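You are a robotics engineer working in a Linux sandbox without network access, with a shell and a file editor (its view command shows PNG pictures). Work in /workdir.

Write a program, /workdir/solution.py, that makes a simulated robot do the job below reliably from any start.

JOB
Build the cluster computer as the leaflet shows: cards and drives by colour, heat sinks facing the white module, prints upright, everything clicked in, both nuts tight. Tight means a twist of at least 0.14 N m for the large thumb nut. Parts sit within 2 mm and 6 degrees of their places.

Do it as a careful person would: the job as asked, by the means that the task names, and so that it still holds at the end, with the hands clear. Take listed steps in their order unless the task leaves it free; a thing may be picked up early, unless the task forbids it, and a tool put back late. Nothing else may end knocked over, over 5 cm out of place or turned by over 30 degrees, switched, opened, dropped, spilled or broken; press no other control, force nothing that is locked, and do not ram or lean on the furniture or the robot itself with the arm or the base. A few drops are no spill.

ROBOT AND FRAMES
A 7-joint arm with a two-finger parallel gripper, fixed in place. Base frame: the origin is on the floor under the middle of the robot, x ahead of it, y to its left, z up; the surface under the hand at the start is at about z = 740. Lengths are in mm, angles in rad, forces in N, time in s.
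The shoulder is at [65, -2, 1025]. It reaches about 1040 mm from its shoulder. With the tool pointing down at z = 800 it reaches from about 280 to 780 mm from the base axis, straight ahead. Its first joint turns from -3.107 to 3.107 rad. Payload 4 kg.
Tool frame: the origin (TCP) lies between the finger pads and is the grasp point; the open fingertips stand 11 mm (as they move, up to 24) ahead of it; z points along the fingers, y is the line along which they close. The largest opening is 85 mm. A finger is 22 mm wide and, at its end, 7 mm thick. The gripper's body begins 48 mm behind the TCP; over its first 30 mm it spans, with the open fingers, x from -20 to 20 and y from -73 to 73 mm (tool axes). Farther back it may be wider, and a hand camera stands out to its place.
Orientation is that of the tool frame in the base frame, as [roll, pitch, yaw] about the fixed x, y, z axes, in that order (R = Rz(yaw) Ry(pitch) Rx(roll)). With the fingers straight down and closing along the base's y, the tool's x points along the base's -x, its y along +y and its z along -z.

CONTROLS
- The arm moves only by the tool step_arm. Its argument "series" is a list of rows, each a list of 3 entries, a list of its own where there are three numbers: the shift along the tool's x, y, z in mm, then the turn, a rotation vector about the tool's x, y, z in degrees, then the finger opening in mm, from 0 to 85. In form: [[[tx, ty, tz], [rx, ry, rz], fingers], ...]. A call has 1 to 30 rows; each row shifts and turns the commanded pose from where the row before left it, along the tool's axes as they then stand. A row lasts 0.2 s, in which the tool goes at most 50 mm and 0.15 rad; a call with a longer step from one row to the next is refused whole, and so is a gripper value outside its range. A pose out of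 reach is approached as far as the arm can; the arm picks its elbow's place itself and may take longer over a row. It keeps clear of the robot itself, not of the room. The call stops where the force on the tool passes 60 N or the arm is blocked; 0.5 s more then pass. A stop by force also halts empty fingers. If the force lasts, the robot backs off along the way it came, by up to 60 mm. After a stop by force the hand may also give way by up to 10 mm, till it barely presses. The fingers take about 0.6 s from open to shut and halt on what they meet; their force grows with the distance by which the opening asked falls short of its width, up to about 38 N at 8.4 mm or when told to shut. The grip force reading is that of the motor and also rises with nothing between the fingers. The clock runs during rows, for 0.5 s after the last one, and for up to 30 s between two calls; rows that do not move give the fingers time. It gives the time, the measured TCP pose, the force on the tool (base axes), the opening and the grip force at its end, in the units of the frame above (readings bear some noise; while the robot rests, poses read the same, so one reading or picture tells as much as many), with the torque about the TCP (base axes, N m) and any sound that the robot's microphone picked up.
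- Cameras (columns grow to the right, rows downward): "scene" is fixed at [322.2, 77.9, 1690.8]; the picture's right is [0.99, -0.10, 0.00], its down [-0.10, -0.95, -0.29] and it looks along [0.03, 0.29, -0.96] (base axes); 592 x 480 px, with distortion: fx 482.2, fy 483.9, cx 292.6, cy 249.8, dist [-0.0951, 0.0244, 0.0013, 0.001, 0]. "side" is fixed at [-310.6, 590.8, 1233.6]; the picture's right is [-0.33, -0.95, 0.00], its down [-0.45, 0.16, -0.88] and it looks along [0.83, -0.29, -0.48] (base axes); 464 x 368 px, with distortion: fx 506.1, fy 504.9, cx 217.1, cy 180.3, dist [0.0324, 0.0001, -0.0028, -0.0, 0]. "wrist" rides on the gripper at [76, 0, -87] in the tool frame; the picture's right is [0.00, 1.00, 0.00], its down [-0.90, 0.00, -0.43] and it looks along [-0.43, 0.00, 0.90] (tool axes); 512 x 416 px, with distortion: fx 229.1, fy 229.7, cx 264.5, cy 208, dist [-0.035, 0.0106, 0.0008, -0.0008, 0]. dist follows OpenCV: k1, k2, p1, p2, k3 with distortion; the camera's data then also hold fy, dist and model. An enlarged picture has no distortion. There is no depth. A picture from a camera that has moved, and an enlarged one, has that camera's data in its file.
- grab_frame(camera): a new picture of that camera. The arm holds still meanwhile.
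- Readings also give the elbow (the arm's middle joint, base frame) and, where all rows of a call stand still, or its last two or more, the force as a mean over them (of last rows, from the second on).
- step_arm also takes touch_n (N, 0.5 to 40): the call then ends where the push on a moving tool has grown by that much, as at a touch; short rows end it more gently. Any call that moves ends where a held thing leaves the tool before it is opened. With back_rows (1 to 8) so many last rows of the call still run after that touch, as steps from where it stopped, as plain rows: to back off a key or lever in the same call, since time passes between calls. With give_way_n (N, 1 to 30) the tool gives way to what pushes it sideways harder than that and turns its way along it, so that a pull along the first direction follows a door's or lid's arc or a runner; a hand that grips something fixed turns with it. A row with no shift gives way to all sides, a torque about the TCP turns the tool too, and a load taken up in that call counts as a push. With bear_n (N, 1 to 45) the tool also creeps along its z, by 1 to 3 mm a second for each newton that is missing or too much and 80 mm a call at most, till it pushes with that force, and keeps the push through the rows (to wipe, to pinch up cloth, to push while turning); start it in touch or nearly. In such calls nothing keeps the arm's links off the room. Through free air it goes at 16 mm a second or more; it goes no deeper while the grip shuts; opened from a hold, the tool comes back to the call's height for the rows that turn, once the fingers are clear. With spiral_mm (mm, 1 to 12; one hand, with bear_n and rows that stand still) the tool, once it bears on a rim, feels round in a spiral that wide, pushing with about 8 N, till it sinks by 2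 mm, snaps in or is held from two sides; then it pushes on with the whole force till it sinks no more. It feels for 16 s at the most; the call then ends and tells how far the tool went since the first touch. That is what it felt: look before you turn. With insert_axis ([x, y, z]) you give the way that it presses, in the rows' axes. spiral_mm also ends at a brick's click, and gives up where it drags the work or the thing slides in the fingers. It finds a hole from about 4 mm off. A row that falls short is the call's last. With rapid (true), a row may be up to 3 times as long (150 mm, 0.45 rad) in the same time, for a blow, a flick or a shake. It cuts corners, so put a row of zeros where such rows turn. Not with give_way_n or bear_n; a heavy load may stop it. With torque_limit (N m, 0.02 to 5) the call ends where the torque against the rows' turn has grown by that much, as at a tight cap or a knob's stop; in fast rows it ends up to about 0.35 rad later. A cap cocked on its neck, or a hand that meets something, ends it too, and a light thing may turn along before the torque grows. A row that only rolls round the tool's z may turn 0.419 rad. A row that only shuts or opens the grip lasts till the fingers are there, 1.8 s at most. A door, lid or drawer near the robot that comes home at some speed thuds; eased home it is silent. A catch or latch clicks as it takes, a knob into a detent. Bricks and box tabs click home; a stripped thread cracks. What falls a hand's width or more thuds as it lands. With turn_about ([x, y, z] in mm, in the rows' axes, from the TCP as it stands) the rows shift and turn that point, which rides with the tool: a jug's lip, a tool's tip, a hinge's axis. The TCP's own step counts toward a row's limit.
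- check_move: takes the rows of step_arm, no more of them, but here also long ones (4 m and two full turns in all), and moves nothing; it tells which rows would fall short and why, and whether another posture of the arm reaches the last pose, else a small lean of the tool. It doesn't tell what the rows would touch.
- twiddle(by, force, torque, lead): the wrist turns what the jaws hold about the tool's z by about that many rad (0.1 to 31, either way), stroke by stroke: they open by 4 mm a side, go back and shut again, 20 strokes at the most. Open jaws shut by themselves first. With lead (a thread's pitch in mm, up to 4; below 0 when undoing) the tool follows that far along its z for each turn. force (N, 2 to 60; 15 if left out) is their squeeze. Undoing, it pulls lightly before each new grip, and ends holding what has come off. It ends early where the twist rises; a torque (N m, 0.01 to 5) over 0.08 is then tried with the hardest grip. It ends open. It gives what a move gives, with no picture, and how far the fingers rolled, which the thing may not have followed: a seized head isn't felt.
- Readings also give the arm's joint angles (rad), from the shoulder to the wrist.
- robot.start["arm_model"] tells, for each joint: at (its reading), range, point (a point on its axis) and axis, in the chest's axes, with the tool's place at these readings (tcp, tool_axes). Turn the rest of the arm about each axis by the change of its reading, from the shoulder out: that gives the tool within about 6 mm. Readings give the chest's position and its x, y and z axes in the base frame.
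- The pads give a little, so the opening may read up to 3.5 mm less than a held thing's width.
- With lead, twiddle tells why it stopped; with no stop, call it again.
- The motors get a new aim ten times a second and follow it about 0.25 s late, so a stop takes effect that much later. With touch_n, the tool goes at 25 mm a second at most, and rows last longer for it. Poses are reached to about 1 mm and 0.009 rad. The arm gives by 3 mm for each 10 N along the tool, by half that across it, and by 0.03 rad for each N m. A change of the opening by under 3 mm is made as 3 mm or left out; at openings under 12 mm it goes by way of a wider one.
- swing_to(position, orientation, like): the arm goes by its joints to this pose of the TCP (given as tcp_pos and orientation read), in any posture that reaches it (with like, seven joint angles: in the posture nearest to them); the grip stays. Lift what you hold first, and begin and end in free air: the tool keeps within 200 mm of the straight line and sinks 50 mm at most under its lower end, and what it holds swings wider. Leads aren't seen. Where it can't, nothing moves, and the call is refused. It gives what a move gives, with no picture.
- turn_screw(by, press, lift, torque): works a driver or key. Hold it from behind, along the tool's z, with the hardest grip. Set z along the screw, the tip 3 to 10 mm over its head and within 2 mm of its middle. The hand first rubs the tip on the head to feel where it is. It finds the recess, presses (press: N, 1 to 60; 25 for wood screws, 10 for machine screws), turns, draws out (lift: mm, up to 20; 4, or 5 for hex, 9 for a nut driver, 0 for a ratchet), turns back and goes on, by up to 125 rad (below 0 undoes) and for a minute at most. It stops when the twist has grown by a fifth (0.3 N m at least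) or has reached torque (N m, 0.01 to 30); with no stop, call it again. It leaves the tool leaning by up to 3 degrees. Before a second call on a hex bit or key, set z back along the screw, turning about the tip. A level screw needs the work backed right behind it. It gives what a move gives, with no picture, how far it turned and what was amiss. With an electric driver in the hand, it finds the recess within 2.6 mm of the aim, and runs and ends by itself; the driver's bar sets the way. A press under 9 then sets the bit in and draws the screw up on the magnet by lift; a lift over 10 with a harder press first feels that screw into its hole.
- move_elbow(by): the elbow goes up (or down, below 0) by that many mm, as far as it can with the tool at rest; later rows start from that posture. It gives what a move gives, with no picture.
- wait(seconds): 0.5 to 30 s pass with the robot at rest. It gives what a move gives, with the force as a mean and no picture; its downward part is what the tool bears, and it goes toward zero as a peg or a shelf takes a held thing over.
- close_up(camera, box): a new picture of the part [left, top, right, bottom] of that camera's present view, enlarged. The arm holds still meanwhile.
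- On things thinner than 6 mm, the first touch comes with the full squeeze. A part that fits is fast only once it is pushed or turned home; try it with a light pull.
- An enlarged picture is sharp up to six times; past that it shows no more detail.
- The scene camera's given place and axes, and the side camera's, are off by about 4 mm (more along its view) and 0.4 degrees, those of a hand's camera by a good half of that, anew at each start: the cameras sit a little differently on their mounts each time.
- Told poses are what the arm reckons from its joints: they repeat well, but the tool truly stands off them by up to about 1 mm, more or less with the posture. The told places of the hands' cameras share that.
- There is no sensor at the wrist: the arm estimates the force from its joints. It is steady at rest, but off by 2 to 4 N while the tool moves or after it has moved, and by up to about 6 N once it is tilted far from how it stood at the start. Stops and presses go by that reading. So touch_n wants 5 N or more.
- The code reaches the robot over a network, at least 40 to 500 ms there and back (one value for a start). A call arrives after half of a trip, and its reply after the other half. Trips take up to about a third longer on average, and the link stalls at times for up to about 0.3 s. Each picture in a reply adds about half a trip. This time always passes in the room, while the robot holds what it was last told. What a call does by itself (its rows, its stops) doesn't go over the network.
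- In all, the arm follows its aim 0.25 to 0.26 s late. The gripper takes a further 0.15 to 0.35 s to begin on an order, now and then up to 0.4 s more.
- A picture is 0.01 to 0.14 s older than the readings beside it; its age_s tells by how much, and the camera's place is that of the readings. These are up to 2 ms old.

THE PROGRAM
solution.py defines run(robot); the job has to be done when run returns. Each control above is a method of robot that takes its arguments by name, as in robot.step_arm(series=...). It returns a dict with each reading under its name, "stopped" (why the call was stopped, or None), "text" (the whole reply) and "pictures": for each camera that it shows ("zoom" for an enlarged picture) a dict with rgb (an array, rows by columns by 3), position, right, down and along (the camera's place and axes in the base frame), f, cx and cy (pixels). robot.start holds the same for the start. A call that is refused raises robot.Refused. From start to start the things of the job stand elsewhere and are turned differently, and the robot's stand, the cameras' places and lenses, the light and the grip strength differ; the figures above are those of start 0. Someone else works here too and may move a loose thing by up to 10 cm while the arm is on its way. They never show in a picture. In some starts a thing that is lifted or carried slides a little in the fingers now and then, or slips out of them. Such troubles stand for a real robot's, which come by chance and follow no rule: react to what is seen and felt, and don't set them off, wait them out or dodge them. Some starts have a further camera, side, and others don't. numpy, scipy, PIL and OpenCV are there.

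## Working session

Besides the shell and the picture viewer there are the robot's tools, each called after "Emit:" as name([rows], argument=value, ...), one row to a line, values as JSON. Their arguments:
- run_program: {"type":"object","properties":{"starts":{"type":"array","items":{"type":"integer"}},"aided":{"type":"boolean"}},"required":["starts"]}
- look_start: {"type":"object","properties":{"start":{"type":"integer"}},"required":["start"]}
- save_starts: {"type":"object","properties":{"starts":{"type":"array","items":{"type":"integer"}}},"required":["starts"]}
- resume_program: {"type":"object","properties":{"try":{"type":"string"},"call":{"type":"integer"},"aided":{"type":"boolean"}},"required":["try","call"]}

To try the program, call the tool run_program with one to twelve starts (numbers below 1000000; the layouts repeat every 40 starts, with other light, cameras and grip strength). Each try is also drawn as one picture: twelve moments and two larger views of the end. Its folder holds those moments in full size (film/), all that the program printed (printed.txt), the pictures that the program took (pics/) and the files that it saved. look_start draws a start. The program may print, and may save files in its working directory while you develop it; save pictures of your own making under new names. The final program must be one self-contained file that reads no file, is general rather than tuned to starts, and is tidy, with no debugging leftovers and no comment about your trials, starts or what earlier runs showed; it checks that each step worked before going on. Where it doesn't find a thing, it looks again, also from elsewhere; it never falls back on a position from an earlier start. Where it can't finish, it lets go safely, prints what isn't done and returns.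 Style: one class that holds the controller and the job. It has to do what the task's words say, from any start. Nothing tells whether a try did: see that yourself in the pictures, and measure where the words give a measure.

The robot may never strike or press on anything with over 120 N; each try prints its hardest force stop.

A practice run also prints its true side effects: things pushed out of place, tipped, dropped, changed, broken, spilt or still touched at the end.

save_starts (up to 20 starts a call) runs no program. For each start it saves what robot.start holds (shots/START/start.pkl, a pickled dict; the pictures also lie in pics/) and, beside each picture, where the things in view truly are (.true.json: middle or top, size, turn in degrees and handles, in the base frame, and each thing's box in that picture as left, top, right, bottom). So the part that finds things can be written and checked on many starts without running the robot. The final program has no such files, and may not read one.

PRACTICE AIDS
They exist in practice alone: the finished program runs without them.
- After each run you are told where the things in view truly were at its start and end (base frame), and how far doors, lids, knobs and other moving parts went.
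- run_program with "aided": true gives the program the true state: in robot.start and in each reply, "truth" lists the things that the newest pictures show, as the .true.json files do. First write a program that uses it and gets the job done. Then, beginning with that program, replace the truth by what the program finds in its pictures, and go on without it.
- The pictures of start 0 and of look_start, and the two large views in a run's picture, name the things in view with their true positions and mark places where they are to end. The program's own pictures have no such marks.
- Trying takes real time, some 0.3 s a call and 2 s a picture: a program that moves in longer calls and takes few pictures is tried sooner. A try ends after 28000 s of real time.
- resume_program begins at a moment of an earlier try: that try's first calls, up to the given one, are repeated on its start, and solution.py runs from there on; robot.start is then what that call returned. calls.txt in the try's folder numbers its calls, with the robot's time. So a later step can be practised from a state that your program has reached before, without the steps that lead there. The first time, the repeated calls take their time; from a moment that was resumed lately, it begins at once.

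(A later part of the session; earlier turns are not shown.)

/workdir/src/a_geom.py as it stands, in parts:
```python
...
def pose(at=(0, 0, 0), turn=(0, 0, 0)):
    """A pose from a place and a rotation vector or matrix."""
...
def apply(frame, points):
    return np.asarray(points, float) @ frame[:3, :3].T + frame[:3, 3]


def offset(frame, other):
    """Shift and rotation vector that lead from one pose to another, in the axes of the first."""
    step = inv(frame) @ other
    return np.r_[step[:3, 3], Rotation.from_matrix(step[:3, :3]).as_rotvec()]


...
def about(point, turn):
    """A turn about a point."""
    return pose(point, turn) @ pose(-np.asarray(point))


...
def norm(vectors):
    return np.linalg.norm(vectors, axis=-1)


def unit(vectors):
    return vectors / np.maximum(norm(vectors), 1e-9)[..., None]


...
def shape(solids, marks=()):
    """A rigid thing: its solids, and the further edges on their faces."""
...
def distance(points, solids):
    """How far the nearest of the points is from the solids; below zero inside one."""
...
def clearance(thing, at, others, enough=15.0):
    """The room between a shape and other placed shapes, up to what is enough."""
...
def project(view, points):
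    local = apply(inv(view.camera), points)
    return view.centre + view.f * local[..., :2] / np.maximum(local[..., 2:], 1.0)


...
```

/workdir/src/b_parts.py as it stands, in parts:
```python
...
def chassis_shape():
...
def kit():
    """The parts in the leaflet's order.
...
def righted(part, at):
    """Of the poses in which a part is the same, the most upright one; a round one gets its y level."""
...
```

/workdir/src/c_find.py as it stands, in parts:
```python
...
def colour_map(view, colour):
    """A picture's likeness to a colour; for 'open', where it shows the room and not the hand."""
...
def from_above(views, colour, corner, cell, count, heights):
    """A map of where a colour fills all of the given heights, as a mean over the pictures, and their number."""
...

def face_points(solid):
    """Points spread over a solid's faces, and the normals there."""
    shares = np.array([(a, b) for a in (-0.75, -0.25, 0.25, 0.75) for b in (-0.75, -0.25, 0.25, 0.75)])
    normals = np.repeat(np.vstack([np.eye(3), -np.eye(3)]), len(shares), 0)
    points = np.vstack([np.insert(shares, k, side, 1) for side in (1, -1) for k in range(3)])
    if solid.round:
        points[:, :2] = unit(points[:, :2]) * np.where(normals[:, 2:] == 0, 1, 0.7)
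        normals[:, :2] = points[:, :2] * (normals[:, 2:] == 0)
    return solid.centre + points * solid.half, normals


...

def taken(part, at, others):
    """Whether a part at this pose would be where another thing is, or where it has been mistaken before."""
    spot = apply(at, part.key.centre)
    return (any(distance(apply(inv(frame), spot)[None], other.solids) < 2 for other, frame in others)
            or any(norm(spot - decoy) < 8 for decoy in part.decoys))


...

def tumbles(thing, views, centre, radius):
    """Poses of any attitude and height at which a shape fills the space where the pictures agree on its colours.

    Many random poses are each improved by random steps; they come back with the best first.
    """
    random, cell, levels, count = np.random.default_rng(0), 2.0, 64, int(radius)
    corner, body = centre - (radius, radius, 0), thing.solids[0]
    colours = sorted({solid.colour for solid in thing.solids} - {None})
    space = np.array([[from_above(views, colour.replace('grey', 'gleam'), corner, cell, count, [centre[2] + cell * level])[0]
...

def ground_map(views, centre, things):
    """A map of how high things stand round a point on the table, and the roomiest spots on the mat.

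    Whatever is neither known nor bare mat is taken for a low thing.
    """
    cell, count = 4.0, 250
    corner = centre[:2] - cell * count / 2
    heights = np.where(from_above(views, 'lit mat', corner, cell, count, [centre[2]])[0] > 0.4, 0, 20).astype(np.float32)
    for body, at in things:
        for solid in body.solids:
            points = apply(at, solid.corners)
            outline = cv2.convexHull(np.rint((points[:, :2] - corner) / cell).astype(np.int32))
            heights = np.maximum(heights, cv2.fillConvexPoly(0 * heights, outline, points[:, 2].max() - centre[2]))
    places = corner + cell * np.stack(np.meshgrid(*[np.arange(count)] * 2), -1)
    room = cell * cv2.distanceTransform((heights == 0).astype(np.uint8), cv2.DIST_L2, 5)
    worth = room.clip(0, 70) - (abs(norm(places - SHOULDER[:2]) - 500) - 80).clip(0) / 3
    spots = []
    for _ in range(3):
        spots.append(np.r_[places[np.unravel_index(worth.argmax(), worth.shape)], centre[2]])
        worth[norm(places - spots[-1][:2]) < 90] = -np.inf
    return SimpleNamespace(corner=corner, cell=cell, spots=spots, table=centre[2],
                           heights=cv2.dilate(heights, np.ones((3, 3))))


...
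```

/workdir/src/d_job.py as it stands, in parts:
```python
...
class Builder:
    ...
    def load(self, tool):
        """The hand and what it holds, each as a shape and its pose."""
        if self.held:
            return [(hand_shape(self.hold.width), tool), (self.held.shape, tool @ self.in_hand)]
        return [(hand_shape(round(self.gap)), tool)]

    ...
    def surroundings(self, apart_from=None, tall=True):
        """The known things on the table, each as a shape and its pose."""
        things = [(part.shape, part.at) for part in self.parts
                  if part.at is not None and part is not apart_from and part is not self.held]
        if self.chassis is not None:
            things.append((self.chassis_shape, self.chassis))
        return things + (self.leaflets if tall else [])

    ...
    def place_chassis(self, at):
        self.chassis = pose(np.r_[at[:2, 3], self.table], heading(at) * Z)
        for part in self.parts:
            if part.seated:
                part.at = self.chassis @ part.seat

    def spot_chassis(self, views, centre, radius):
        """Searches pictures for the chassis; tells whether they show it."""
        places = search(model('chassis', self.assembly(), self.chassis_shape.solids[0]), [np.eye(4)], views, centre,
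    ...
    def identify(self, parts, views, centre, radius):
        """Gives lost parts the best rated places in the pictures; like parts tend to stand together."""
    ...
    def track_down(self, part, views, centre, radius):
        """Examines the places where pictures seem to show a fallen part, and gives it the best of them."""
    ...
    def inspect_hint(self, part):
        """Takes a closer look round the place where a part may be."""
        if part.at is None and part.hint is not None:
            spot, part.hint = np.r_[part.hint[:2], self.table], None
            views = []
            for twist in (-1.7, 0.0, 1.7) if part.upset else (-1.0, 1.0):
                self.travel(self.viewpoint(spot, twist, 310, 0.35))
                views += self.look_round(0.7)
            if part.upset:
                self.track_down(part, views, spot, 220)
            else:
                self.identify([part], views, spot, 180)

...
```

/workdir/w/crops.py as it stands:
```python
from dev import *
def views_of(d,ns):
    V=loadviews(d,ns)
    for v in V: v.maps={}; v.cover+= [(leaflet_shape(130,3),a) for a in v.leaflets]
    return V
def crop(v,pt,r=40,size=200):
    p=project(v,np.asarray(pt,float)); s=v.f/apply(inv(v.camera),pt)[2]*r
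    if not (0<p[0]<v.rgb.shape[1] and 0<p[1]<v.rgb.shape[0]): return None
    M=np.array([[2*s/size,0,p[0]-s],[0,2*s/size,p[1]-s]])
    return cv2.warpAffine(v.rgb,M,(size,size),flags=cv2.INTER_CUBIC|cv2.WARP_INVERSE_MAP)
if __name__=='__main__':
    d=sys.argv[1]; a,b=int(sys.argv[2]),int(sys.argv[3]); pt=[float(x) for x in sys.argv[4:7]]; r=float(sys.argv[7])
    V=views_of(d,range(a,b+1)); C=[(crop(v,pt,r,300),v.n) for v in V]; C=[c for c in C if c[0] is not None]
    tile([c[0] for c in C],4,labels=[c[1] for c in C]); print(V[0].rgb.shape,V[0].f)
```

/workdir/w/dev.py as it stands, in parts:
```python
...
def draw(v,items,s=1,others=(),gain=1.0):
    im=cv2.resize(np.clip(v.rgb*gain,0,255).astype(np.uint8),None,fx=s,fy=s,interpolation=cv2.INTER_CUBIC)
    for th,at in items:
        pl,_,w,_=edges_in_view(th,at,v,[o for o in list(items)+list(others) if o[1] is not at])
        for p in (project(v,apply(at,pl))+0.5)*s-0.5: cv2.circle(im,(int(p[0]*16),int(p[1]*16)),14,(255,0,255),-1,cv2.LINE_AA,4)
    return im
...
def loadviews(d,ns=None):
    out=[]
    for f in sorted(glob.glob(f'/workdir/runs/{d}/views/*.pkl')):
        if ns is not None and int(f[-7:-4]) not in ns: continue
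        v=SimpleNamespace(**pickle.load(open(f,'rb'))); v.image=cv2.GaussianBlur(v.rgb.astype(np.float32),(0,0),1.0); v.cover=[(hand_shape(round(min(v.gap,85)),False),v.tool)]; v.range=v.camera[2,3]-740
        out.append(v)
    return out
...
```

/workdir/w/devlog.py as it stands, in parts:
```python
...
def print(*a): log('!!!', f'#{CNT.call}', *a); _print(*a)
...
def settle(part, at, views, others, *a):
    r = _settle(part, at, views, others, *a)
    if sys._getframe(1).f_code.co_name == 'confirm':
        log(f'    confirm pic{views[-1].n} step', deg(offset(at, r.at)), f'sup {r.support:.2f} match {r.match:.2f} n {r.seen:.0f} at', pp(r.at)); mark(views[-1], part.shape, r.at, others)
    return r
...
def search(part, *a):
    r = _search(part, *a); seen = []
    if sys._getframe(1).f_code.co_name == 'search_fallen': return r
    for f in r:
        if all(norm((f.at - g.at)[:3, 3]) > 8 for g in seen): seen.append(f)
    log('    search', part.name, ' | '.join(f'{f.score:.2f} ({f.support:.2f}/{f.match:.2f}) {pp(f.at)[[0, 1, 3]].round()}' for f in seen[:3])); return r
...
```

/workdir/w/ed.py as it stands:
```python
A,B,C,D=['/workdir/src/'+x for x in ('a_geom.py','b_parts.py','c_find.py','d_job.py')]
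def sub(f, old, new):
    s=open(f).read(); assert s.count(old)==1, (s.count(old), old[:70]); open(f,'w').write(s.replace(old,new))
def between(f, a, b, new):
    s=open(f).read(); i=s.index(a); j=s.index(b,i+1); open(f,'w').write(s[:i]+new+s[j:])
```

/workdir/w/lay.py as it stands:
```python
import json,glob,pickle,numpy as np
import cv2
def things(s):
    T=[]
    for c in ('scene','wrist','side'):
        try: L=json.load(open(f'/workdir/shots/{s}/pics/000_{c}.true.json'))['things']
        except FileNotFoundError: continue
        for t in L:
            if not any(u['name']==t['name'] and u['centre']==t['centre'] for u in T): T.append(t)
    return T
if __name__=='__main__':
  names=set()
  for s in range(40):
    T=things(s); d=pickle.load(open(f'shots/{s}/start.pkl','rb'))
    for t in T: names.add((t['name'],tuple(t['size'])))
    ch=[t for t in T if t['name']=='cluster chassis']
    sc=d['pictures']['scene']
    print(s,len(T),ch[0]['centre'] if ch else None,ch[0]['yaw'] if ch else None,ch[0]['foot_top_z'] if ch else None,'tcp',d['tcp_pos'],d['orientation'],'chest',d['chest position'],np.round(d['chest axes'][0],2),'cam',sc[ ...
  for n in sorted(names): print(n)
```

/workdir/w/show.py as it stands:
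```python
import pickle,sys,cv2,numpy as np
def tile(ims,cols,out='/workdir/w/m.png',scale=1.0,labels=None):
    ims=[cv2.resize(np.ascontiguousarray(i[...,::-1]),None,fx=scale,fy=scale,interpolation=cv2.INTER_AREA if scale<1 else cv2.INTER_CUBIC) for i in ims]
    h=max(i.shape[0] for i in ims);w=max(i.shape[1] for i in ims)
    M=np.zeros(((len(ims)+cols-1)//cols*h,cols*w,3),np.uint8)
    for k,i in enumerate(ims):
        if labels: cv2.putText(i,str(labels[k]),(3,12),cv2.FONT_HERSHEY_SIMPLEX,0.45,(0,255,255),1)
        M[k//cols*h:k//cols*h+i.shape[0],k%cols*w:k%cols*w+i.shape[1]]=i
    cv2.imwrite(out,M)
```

```bash
cd /workdir/w; cat > fs.py <<'EOF'
from crops import *
import time
def cases(pattern='02[7-9]*|03*'):
    out=[]
    for d in sorted(x for p in pattern.split('|') for x in glob.glob('/workdir/runs/'+p)):
        try: F=pickle.load(open(d+'/fallen.pkl','rb'))
        except Exception: continue
        for e in F: e['run']=d.split('/')[-1]; out.append(e)
    return out
def setup(e):
    P=kit(); V=views_of(e['run'],e['views']); k=[i for i,p in enumerate(P) if p.name==e['name'] and e['parts'][i] is None][0]
    others=[(q.shape,at) for q,at in zip(P,e['parts']) if at is not None]+[(chassis_shape(),V[0].chassis)]
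    return P[k],V,others
EOF
cat > t11.py <<'EOF'
from fs import *
C=cases(); ims=[];L=[]
for run,n in (('027_start40',246),('027_start15',272)):
    e=[e for e in C if e['run']==run and e['views'][0]==n][0]; p,V,others=setup(e); c,tilt,yaw=e['true'][0]; R=[]
    for s in (-1,1):
        for h in (0,np.pi):
            at=pose(c,(np.radians(yaw)+h)*Z)@pose(turn=s*np.radians(tilt)*Y)@pose(-38*Z)
            f=settle(p,at,V,others,3.0,0.1); R.append(f); print(n,s,h,f'{f.score:.2f} {f.support:.2f} {f.match:.2f} {f.seen:.0f}',offset(at,f.at))
    f=max(R,key=lambda f:f.score)
    for v in V: ims.append(cv2.resize(draw(v,[(p.shape,f.at)],1,others,1.4),(400,325),interpolation=cv2.INTER_AREA))
    for v in V: ims.append(cv2.resize((np.stack([colour_map(v,p.name.split()[0]),0*colour_map(v,'black'),colour_map(v,'black')],-1)*255).astype(np.uint8),(400,325),interpolation=cv2.INTER_AREA))
tile(ims,6,scale=0.7)
EOF
python3 t11.py
```

```text
246 -1 0 0.19 0.41 0.23 196 [ 3.64  1.49 -0.81  0.02 -0.02 -0.05]
246 -1 3.141592653589793 0.63 0.63 0.92 316 [ 1.15  2.86 -0.26  0.09  0.02  0.  ]
246 1 0 0.66 0.66 0.94 319 [-1.42 -2.82 -0.28 -0.09 -0.02  0.  ]
246 1 3.141592653589793 0.19 0.42 0.22 202 [-2.14 -2.58 -0.79 -0.04 -0.   -0.06]
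272 -1 0 0.15 0.36 0.21 199 [ 8.82  2.32  1.95  0.06 -0.19  0.02]
272 -1 3.141592653589793 0.64 0.64 0.87 313 [ 2.35 -0.79  0.52 -0.01  0.   -0.  ]
272 1 0 0.68 0.68 0.90 303 [-2.12  0.76  0.56  0.01 -0.01 -0.  ]
272 1 3.141592653589793 0.15 0.38 0.20 180 [-9.17 -2.32  2.13 -0.06  0.2   0.03]
```

View /workdir/w/m.png

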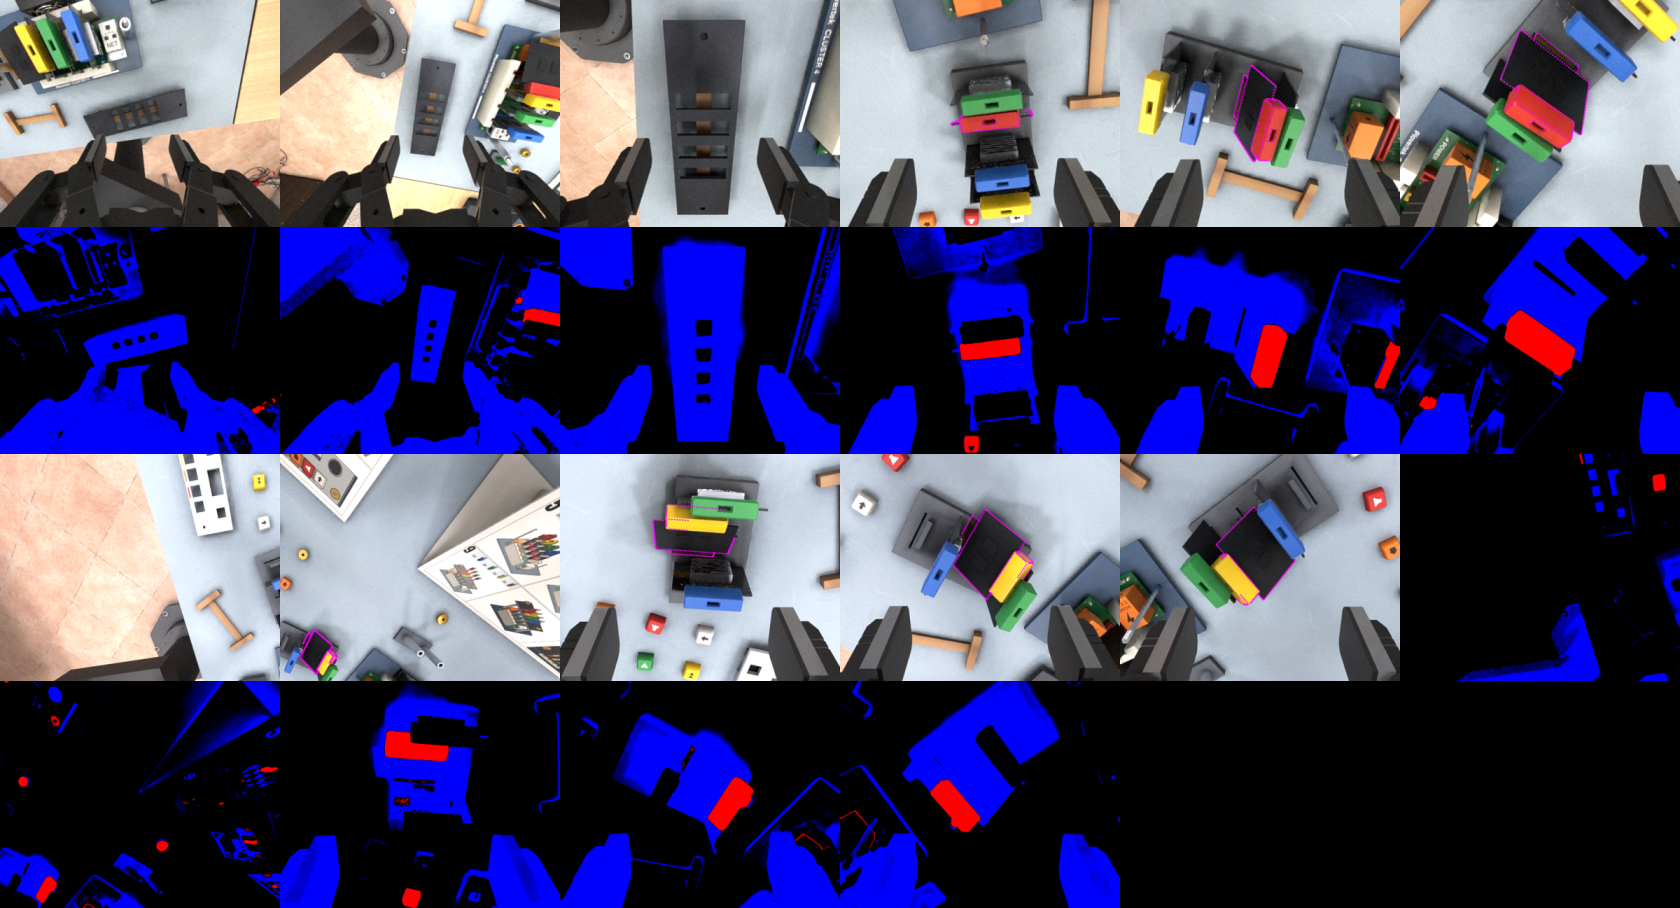

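```bash
cd /workdir/w; sed -i "s/int(f\[-7:-4\])/int(f.split('\/')[-1][:-4])/" dev.py; python3 - <<'EOF'
from ed import *
between(C,'def tumbles(','def ground_map(','''def silhouette_rating(thing, views):
    """A function that rates many poses of a shape by how its colours fill its outline in pictures, and end there."""
    body, probes = thing.solids[0], []
    halo = SimpleNamespace(centre=body.centre, half=body.half + 3, round=body.round)
    for solid, colour, share in [(body, body.colour, 1.8), (halo, body.colour, -0.8)] + [
            (solid, solid.colour, 0.25) for solid in thing.solids[1:] if solid.colour]:
        points, normals = face_points(solid)
        areas = abs(normals) @ (solid.half.prod() / solid.half)
        share /= sum((solid.half.prod() / solid.half) if solid not in (body, halo) else (body.half.prod() / body.half))
        maps = [colour_map(view, colour.replace('grey', 'gleam')) * colour_map(view, 'open') for view in views]
        maps = [cv2.GaussianBlur(image, (0, 0), 1.2 * view.f / view.range) for image, view in zip(maps, views)]
        probes.append((np.float32(points - body.centre).T, np.float32(normals * share * areas[:, None] / 8).T, share > 0, maps))

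    def rating(places, turns):
        total, seen = 0.0, 0.5
        for number, view in enumerate(views):
            middles = np.float32(apply(inv(view.camera), places))
            shown = cv2.remap(colour_map(view, 'open'), np.float32(project(view, places))[None], None, cv2.INTER_NEAREST)[0]
            axes = np.float32(view.camera[:3, :3].T @ turns)
            toward = -(unit(middles)[:, None] @ axes)[:, 0]
            for points, normals, gains, maps in probes:
                local = (axes.reshape(-1, 3) @ points).reshape(len(places), 3, -1) + middles[..., None]
                columns, rows = (np.float32(view.centre[k]) + np.float32(view.f) * local[:, k] / local[:, 2] for k in (0, 1))
                facing = (toward @ normals).clip(*((0, None) if gains else (None, 0)))
                total += shown * (cv2.remap(maps[number], columns, rows, cv2.INTER_LINEAR) * facing).sum(1)
            seen += shown
        return total / seen
    return rating


def tumbles(thing, views, centre, radius):
    """Poses of any attitude and height at which a shape suits the colours of pictures, the best first.

    Many random poses, where the pictures agree on the colour of its body, are each improved by random steps.
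    """
    random, body, cell = np.random.default_rng(0), thing.solids[0], 3.0
    corner, silhouettes = centre - (radius, radius, 0), silhouette_rating(thing, views)

    def rating(places, turns):
        matrices = turns.as_matrix()
        lowest = (matrices[:, 2] @ (thing.corners - body.centre).T).min(1) + places[:, 2] - centre[2]
        return silhouettes(places, matrices) + lowest.clip(None, 0) / 30

    filled = np.array([from_above(views, body.colour.replace('grey', 'gleam'), corner, cell, int(2 * radius / cell),
                                  [centre[2] + height])[0] for height in np.arange(0, 130, cell)], float).T ** 6
    chance = (filled / (gaussian_filter(filled, body.half.max() / cell) + 0.002) + 1e-9).ravel()
    places = corner + cell * np.c_[np.unravel_index(random.choice(chance.size, 1000, p=chance / chance.sum()), filled.shape)]
    turns = Rotation.from_quat(random.normal(size=(len(places), 4)))
    ratings = rating(places, turns)
    for size in np.geomspace(1, 0.1, 90):
        shifts, spins = random.normal(0, size, (2, *places.shape)) * (random.random((2, *places.shape)) < 0.5)
        shifted = places + turns.apply(shifts * (3 + body.half / 4))
        turned = turns * Rotation.from_rotvec(0.5 * spins)
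        trial = rating(shifted, turned)
        better = trial > ratings
        places[better], turns[better], ratings[better] = shifted[better], turned[better], trial[better]
    return [pose(places[k], turns[k].as_matrix()) @ pose(-body.centre) for k in np.argsort(-ratings) if ratings[k] > 0.03]


def could_rest(part, at, table, others):
    """Whether a part at this pose is clear of the table and of other things, yet near enough to one of them."""
    height = apply(at, part.shape.corners)[:, 2].min() - table
    core = apply(at, part.shape.solids[0].centre + np.vstack([0 * Z, 0.7 * np.diag(part.shape.solids[0].half),
                                                              -0.7 * np.diag(part.shape.solids[0].half)]))
    return (height > -3 and (bool(part.ups) or at[2, 2] > 0.5)
            and all(distance(apply(inv(frame), core), other.solids) > -1 for other, frame in others)
            and (height < 25 or clearance(part.shape, at, others, 5) < 5))


def search_fallen(part, views, centre, radius, others, starts=()):
    """Like search, for a part that may lie or lean in any way; starts are poses to try among the others."""
    body, guesses = part.shape.solids[0], []
    for at in tumbles(part.shape, views, centre, radius):
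        near = [guess for guess in guesses if norm(apply(guess, body.centre) - apply(at, body.centre)) < 25]
        if len(guesses) < 40 and len(near) < 14 and not taken(part, at, others):
            if all(norm(apply(guess, part.shape.corners) - apply(at, part.shape.corners)).max() > 7 for guess in near):
                guesses += [at] * could_rest(part, at, centre[2] - 3, others)
    standing = [found for height in {0, part.stand}
                for found in search(part, [pose(height * Z)], views, centre, radius, others)[:2]]
    if part.kind == 'pillar':
        guesses += [found.at @ about(part.key.centre, 0.22 * np.array([np.cos(way), np.sin(way), 0]))
                    for found in standing for way in np.arange(6) * np.pi / 3]
    places = [settle(part, righted(part, at), views, others, 3.0, 0.15) for at in guesses + list(starts)]
    places = sorted(places + standing, key=lambda found: -found.score)
    places += [settle(part, righted(part, found.at @ about(body.centre, np.pi * axis)), views, others, 2.0, 0.1)
               for found in places[:4] for axis in (X, Y, Z, 0 * Z)]
    return sorted((found for found in places if could_rest(part, found.at, centre[2], others)
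                   and not taken(part, found.at, others)), key=lambda found: -found.score)


''')
sub(C,"if solid not in (body, halo) else","if solid is not halo else")
EOF
cat > tg.py <<'EOF'
from fs import *
C=cases(); sel=eval(sys.argv[1]) if len(sys.argv)>1 else range(len(C))
for i in sel:
    e=C[i]; p,V,others=setup(e); t0=time.time()
    R=search_fallen(p,V,e['centre'],e['radius'],others,[] if len(sys.argv)>2 else e['starts'])
    T=[t for t in e['true'] if not any(o is not None and q.name==p.name and norm(apply(o,q.shape.middle)-t[0])<5 for q,o in zip(kit(),e['parts']))] if p.kind in('guide','pillar') else e['true']
    if not T: print(i,p.name,'no truth',f'{R[0].score:.2f}' if R else ''); continue
    c,tilt,yaw=T[0]
    def err(f): return norm(apply(f.at,p.shape.middle)-c), abs(np.degrees(np.arccos(f.at[2,2]))-tilt)
    good=[f for f in R if err(f)[0]<4.5 and (err(f)[1]<7 or p.kind in('pillar','fan','plate'))]; bad=[f for f in R if err(f)[0]>30]; amb=[f for f in R if not any(f is g for g in good+bad)]
    ok=bool(good) and good[0] is R[0]
    print(i,e['run'][-3:],e['views'][0],p.name,f"r{e['radius']:.0f} t{tilt} d{norm((e['centre']-c)[:2]):.0f}",'ok  ' if ok else 'FAIL',f'good {good[0].score:.2f} err {err(good[0])[0]:.1f} {err(good[0])[1]:.0f}' if good else 'good -',f'near {amb[0].score:.2f} {err(amb[0])[0]:.0f} {err(amb[0])[1]:.0f}' if amb else '',f'far {bad[0].score:.2f}' if bad else '',f'{time.time()-t0:.0f}s',flush=True)
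EOF
python3 -c "
from fs import *
C=cases(); print(len(C)); import itertools
for k,g in itertools.groupby(enumerate(C),key=lambda x:(x[1]['run'],x[1]['name'])): g=list(g); print(k,g[0][0],g[-1][0])"
```

```text
230
('027_start15', 'guide') 0 4
('027_start15', 'yellow card') 5 162
('027_start40', 'white module') 163 164
('027_start40', 'red card') 165 211
('027_start40', 'green card') 212 214
('027_start40', 'pillar') 215 222
('027_start40', 'plate') 223 229
```

```bash
cd /workdir/w; export OMP_NUM_THREADS=1; (python3 tg.py '[0,1,4,5,6,7,10,163,164,165,166]' x > ta.txt 2>&1 &  python3 tg.py '[167,168,170,212,213,214,215,216,220,221,223]' x > tb.txt 2>&1; wait); cat ta.txt tb.txt
```

```text
Traceback (most recent call last):
  File "/workdir/w/tg.py", line 5, in <module>
    R=search_fallen(p,V,e['centre'],e['radius'],others,[] if len(sys.argv)>2 else e['starts'])
  File "/workdir/src/c_find.py", line 297, in search_fallen
    guesses += [at] * could_rest(part, at, centre[2] - 3, others)
               ~~~~~^~~~~~~~~~~~~~~~~~~~~~~~~~~~~~~~~~~~~~~~~~~~~
TypeError: can't multiply sequence by non-int of type 'numpy.bool'
Traceback (most recent call last):
  File "/workdir/w/tg.py", line 5, in <module>
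    R=search_fallen(p,V,e['centre'],e['radius'],others,[] if len(sys.argv)>2 else e['starts'])
  File "/workdir/src/c_find.py", line 297, in search_fallen
    guesses += [at] * could_rest(part, at, centre[2] - 3, others)
               ~~~~~^~~~~~~~~~~~~~~~~~~~~~~~~~~~~~~~~~~~~~~~~~~~~
TypeError: can't multiply sequence by non-int of type 'numpy.bool'
```

```bash
cd /workdir/w; python3 - <<'EOF'
from ed import *
sub(C,'''        if len(guesses) < 40 and len(near) < 14 and not taken(part, at, others):
            if all(norm(apply(guess, part.shape.corners) - apply(at, part.shape.corners)).max() > 7 for guess in near):
                guesses += [at] * could_rest(part, at, centre[2] - 3, others)
''','''        if (len(guesses) < 40 and len(near) < 14
                and all(norm(apply(guess, part.shape.corners) - apply(at, part.shape.corners)).max() > 7 for guess in near)
                and not taken(part, at, others) and could_rest(part, at, centre[2] - 3, others)):
            guesses.append(at)
''')
EOF
export OMP_NUM_THREADS=1; (python3 tg.py '[0,1,4,5,6,7,10,163,164,165,166]' x > ta.txt 2>&1 &  python3 tg.py '[167,168,170,212,213,214,215,216,220,221,223]' x > tb.txt 2>&1; wait); cat ta.txt tb.txt
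```

```text
0 t15 104 guide r220 t73 d42 FAIL good 0.79 err 0.7 1 near 0.81 1 34 far 0.37 13s
1 t15 113 guide r78 t73 d1 ok   good 0.76 err 1.0 0 near 0.75 1 34 far 0.42 11s
4 t15 174 guide r78 t90 d1 ok   good 0.76 err 1.1 0 near 0.21 11 6 far 0.19 14s
5 t15 263 yellow card r220 t46 d24 FAIL good - near 0.55 15 18 far 0.42 11s
6 t15 272 yellow card r65 t46 d12 FAIL good - near 0.39 20 47 far 0.33 8s
7 t15 279 yellow card r65 t46 d14 FAIL good - near 0.36 27 30 far 0.39 8s
10 t15 299 yellow card r420 t46 d198 FAIL good - near 0.43 25 46 far 0.43 19s
163 t40 64 white module r220 t90 d83 ok   good 0.74 err 0.5 0 near 0.72 6 1 far 0.57 8s
164 t40 73 white module r45 t90 d1 ok   good 0.75 err 1.1 0 near 0.71 6 1  6s
165 t40 230 red card r220 t23 d16 FAIL good - near 0.41 28 26 far 0.46 13s
166 t40 239 red card r65 t23 d22 FAIL good - near 0.41 23 40 far 0.36 9s
167 t40 246 red card r65 t23 d13 FAIL good - near 0.35 25 34 far 0.36 8s
168 t40 253 red card r65 t23 d30 FAIL good - near 0.40 24 47 far 0.31 8s
170 t40 266 red card r420 t23 d164 FAIL good - near 0.47 28 36 far 0.51 18s
212 t40 794 green card r220 t7 d7 ok   good 0.75 err 0.7 0 near 0.51 5 4 far 0.50 12s
213 t40 803 green card r65 t7 d1 ok   good 0.56 err 2.2 2 near 0.41 5 7 far 0.44 9s
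214 t40 810 green card r65 t7 d27 ok   good 0.66 err 0.8 0 near 0.40 24 69 far 0.41 10s
215 t40 886 pillar r220 t0 d19 ok   good 0.78 err 1.0 0 near 0.54 6 10 far 0.62 16s
216 t40 895 pillar r57 t0 d126 FAIL good -  far 0.60 15s
220 t40 925 pillar r220 t0 d174 ok   good 0.68 err 1.1 0 near 0.55 8 0 far 0.56 18s
221 t40 934 pillar r57 t0 d1 ok   good 0.73 err 1.0 0 near 0.54 8 0 far 0.46 15s
223 t40 1075 plate r125 t0 d1 ok   good 0.77 err 0.6 0 near 0.63 5 2 far 0.48 9s
```

```bash
cd /workdir/w; python3 - <<'EOF'
from ed import *
sub(D,'''        for part in self.parts:
            if part.at is not None and not part.seated:
                if settle(part, part.at, views, self.surroundings(apart_from=part), 3.0).score < 0.3:
                    part.at, part.hint = None, part.at[:3, 3]
        self.identify([part for part in self.parts if part.at is None], views, centre, 480)
''','''        self.review(views, centre, 480, 0.3)
        self.identify([part for part in self.parts if part.at is None and not part.upset], views, centre, 480)

    def review(self, views, centre, radius, least):
        """Checks the loose parts round a point against new pictures; a falling part may have knocked them."""
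        for part in self.parts:
            if part.at is not None and not part.seated and norm((part.at[:3, 3] - centre)[:2]) < radius:
                found = resettle(part, views, self.surroundings(apart_from=part))
                if found.score < least:
                    part.at, part.hint = None, part.at[:3, 3]
                elif found.knocked:
                    part.at, part.upset = found.at, True
''')
sub(C,'def taken(','''def resettle(part, views, others):
    """Fits a thing anew to pictures, and tells whether it has been knocked askew since it was last seen."""
    same = settle(part, part.at, views, others, 3.0)
    askew = max((settle(part, part.at @ pose(turn=slope * Y), views, others, 4.0, 0.15) for slope in (0, -0.15, 0.15)),
                key=lambda found: found.score)
    same.knocked, askew.knocked = False, True
    return askew if askew.score > max(same.score + 0.1, 0.5) else same


def taken(''')
sub(D,'''            if part.upset:
                self.track_down(part, views, spot, 220)''','''            if part.upset:
                self.review(views, spot, 130, 0.45)
                self.track_down(part, views, spot, 220)''')
EOF
cat > t12.py <<'EOF'
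from fs import *
C=cases()
for i in (0,5,163,165,215):
    e=C[i]; V=views_of(e['run'],e['views']); P=kit()
    for p,at in zip(P,e['parts']): p.at=at
    done=[x[2] for x in V[0].parts]; out=[]
    for p,d in zip(P,done):
        if p.at is not None and not d and norm((p.at[:3,3]-e['centre'])[:2])<130:
            others=[(q.shape,q.at) for q in P if q.at is not None and q is not p]+[(chassis_shape(),V[0].chassis)]
            f=resettle(p,V,others); out.append(f'{p.name} {f.score:.2f} {"KNOCKED" if f.knocked else ""} {norm(offset(p.at,f.at)[:3]):.0f} {np.degrees(np.arccos(f.at[2,2])):.0f}')
            if f.score<0.45: p.at=None
            elif f.knocked: p.at=f.at
    print(i,e['name'],' | '.join(out)); pickle.dump([p.at for p in P],open(f'/tmp/parts{i}.pkl','wb'))
EOF
python3 t12.py; sed -i 's/    e=C\[i\]; p,V,others=setup(e); t0/    e=C[i]\n    for a,b in ((5,162),(165,211)):\n        if a<=i<=b: e["parts"]=pickle.load(open(f"\/tmp\/parts{a}.pkl","rb"))\n    p,V,others=setup(e); t0/' tg.py
export OMP_NUM_THREADS=1; (python3 tg.py '[5,6,7,8,10]' x > ta.txt 2>&1 &  python3 tg.py '[165,166,167,168,170]' x > tb.txt 2>&1; wait); cat ta.txt tb.txt
```

```text
0 guide guide 0.75  1 0 | red card 0.75  1 0 | green card 0.71  0 0 | pillar 0.71  1 0 | pillar 0.66  1 0
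5 yellow card green card 0.59 KNOCKED 4 7 | blue card 0.70  1 0
163 white module orange module 0.00  7 0 | red drive 0.61  1 0 | yellow drive 0.63  1 0 | blue drive 0.60  1 0
165 red card yellow card 0.70  1 0 | green card 0.62 KNOCKED 3 10 | blue card 0.75  1 0
215 pillar pillar 0.66  1 0
5 t15 263 yellow card r220 t46 d24 ok   good 0.73 err 0.6 0 near 0.62 10 18 far 0.44 12s
6 t15 272 yellow card r65 t46 d12 ok   good 0.70 err 0.8 0 near 0.56 7 4 far 0.41 8s
7 t15 279 yellow card r65 t46 d14 ok   good 0.66 err 1.0 1 near 0.62 5 0 far 0.38 8s
8 t15 286 yellow card r65 t46 d18 ok   good 0.68 err 0.8 0 near 0.63 5 0 far 0.34 8s
10 t15 299 yellow card r420 t46 d198 ok   good 0.74 err 1.3 2 near 0.68 5 2 far 0.45 18s
165 t40 230 red card r220 t23 d16 FAIL good - near 0.53 13 28 far 0.48 14s
166 t40 239 red card r65 t23 d22 FAIL good - near 0.46 16 86 far 0.50 8s
167 t40 246 red card r65 t23 d13 FAIL good - near 0.45 25 32 far 0.47 8s
168 t40 253 red card r65 t23 d30 FAIL good - near 0.43 12 16 far 0.48 8s
170 t40 266 red card r420 t23 d164 ok   good 0.73 err 0.9 0 near 0.71 5 1 far 0.51 18s
```

```bash
cd /workdir/w; cat > t13.py <<'EOF'
from fs import *
C=cases()
for i in (165,167):
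    e=C[i]; e['parts']=pickle.load(open('/tmp/parts165.pkl','rb')); p,V,others=setup(e); c,tilt,yaw=e['true'][0]
    at=pose(c,(np.radians(yaw))*Z)@pose(turn=np.radians(tilt)*Y)@pose(-38*Z); f=settle(p,at,V,others,3.0,0.1); T=f.at; b=p.shape.solids[0]
    r=silhouette_rating(p.shape,V); R=lambda a: r(apply(a,b.centre)[None],a[None,:3,:3])[0]
    print(i,f'{f.score:.2f}',taken(p,T,others),could_rest(p,T,740,others),f'rating {R(T):.2f}')
    print([round(float(R(T@about(b.centre,a*Y))),2) for a in np.radians(np.arange(0,360,15))])
    G=tumbles(p.shape,V,e['centre'],e['radius'])
    for k in (0,1,2,3,5,10,20,50,100): g=G[k]; print(k,f'{R(g):.2f}',f'{norm(apply(g,b.centre)-apply(T,b.centre)):.1f}',np.degrees(np.arccos(abs(g[:3,1]@T[:3,1]))).round(),np.degrees(np.arccos(g[:3,2]@T[:3,2])).round(),end=' | ')
    print()
EOF
python3 t13.py
```

```text
165 0.73 False True rating 0.96
[0.96, 1.06, 1.03, 1.0, 1.03, 1.09, 1.02, 0.9, 0.74, 0.6, 0.68, 0.79, 0.81, 0.85, 0.81, 0.79, 0.84, 0.95, 0.91, 0.83, 0.71, 0.59, 0.68, 0.86]
0 1.20 4.9 1.0 71.0 | 1 1.19 4.7 4.0 72.0 | 2 1.18 5.5 1.0 76.0 | 3 1.18 6.2 1.0 68.0 | 5 1.16 4.2 7.0 19.0 | 10 1.16 4.9 10.0 26.0 | 20 1.15 5.2 5.0 23.0 | 50 1.13 6.2 8.0 60.0 | 100 1.07 8.4 7.0 38.0 | 
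167 0.65 False True rating 0.98
[0.98, 1.03, 1.08, 1.01, 0.99, 1.04, 1.02, 0.96, 0.85, 0.67, 0.64, 0.79, 0.85, 0.89, 0.9, 0.83, 0.87, 0.98, 1.0, 0.95, 0.88, 0.68, 0.64, 0.83]
0 1.14 4.2 2.0 20.0 | 1 1.13 3.5 4.0 18.0 | 2 1.13 3.6 2.0 16.0 | 3 1.13 4.5 4.0 23.0 | 5 1.13 4.4 5.0 22.0 | 10 1.13 2.4 4.0 26.0 | 20 1.12 1.1 3.0 24.0 | 50 1.10 2.7 3.0 13.0 | 100 1.07 4.1 5.0 51.0 | 
```

```bash
cd /workdir/w; python3 - <<'EOF'
from ed import *
sub(C,'''def face_points(solid):
    """Points spread over a solid's faces, and the normals there."""
    shares = np.array([(a, b) for a in (-0.75, -0.25, 0.25, 0.75) for b in (-0.75, -0.25, 0.25, 0.75)])
''','''def face_points(solid, count=4):
    """Points spread over a solid's faces, count by count on each, and the normals there."""
    shares = np.array(list(product((2 * np.arange(count) + 1) / count - 1, repeat=2)))
''')
between(C,'    body, probes = thing.solids[0], []\n    halo','    def rating(places, turns):\n        total','''    body, probes = thing.solids[0], []
    halo = SimpleNamespace(**{**vars(body), 'half': body.half + 2.5})
    for solid, share in [(body, 1.8), (halo, -0.8)] + [(solid, 0.3) for solid in thing.solids[1:] if solid.colour]:
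        count = 6 if solid.colour == body.colour else 3
        points, normals = face_points(solid, count)
        faces, whole = solid.half.prod() / solid.half, body if solid is halo else solid
        weights = share * (abs(normals) @ faces) * 2 / count ** 2 / sum(whole.half.prod() / whole.half)
        maps = [cv2.GaussianBlur(colour_map(view, solid.colour.replace('grey', 'gleam')) * colour_map(view, 'open'),
                                 (0, 0), view.f / view.range) - (solid.colour != body.colour) for view in views]
        probes.append((np.float32(points - body.centre).T, np.float32(normals).T, np.float32(weights), maps))

''')
sub(C,'''            for points, normals, gains, maps in probes:''','''            for points, normals, weights, maps in probes:''')
sub(C,'''                facing = (toward @ normals).clip(*((0, None) if gains else (None, 0)))
                total += shown * (cv2.remap(maps[number], columns, rows, cv2.INTER_LINEAR) * facing).sum(1)''','''                values = cv2.remap(maps[number], columns, rows, cv2.INTER_LINEAR)
                total += shown * ((values * (toward @ normals).clip(0)) @ weights)''')
EOF
python3 t13.py
```

```text
165 0.73 False True rating 0.78
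[0.78, 0.8, 0.72, 0.61, 0.61, 0.65, 0.73, 0.66, 0.59, 0.54, 0.56, 0.63, 0.67, 0.65, 0.55, 0.45, 0.52, 0.58, 0.65, 0.61, 0.56, 0.5, 0.55, 0.7]
0 0.87 2.0 3.0 6.0 | 1 0.87 1.8 4.0 5.0 | 2 0.86 1.9 2.0 5.0 | 3 0.86 2.1 4.0 6.0 | 5 0.86 1.9 2.0 2.0 | 10 0.86 1.7 3.0 5.0 | 20 0.84 2.1 7.0 17.0 | 50 0.82 2.5 6.0 5.0 | 100 0.73 6.3 8.0 27.0 | 
167 0.65 False True rating 0.83
[0.83, 0.85, 0.81, 0.69, 0.6, 0.69, 0.7, 0.66, 0.62, 0.54, 0.55, 0.65, 0.68, 0.66, 0.63, 0.51, 0.48, 0.58, 0.59, 0.65, 0.62, 0.56, 0.53, 0.69]
0 0.88 1.4 2.0 3.0 | 1 0.88 1.4 0.0 17.0 | 2 0.88 1.2 2.0 17.0 | 3 0.88 0.9 3.0 15.0 | 5 0.88 2.1 1.0 6.0 | 10 0.87 1.0 0.0 18.0 | 20 0.87 1.5 2.0 17.0 | 50 0.86 1.5 1.0 16.0 | 100 0.82 3.0 5.0 21.0 | 
```

```bash
cd /workdir; ls; wc -l src/*.py; ls w | head -100
```

```text
pics
runs
shots
solution.py
src
start0
w
  433 src/a_geom.py
  216 src/b_parts.py
  377 src/c_find.py
  799 src/d_job.py
 1825 total
__pycache__
ba.py
ba2.py
base.py
base2.py
brief.sh
colours.pkl
crop.py
crops.py
data.py
det0.png
det14.png
det15.png
det163.png
det168.png
det169.png
det171.png
det174.png
det181.png
det182.png
det188.png
det189.png
det192.png
det196.png
det199.png
det2.png
det5.png
det9.png
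dev.py
devlog.py
drop.py
drop2.py
ed.py
fit_back.pkl
fit_card.pkl
fit_drive.pkl
fit_fan.pkl
fit_guide.pkl
fit_nut.pkl
fit_orange.pkl
fit_pillar.pkl
fit_plate.pkl
fit_white.pkl
fix0.pkl
fs.py
ims.pkl
ins.py
lay.py
lay2.py
lint.py
m.png
m0.png
m2.png
m20.png
m3.png
m4.png
m_chassis.py
m_parts.py
mk.sh
mods.pkl
mont.py
ov.py
quick.py
rec.sh
show.py
src_v1
src_v2
src_v3
src_v4
src_v5
t1.py
t10.py
t11.py
t12.py
t13.py
t2.py
t3.py
t4.py
t5.py
t6.py
t7.py
t8.py
t9.py
ta.txt
tb.txt
tc.py
td.py
td0.py
td1.txt
td2.txt
tda.sh
tf.py
tf_a.txt
tf_b.txt
tg.py
ti.py
tia.sh
tl.py
tm.py
tm2.py
```

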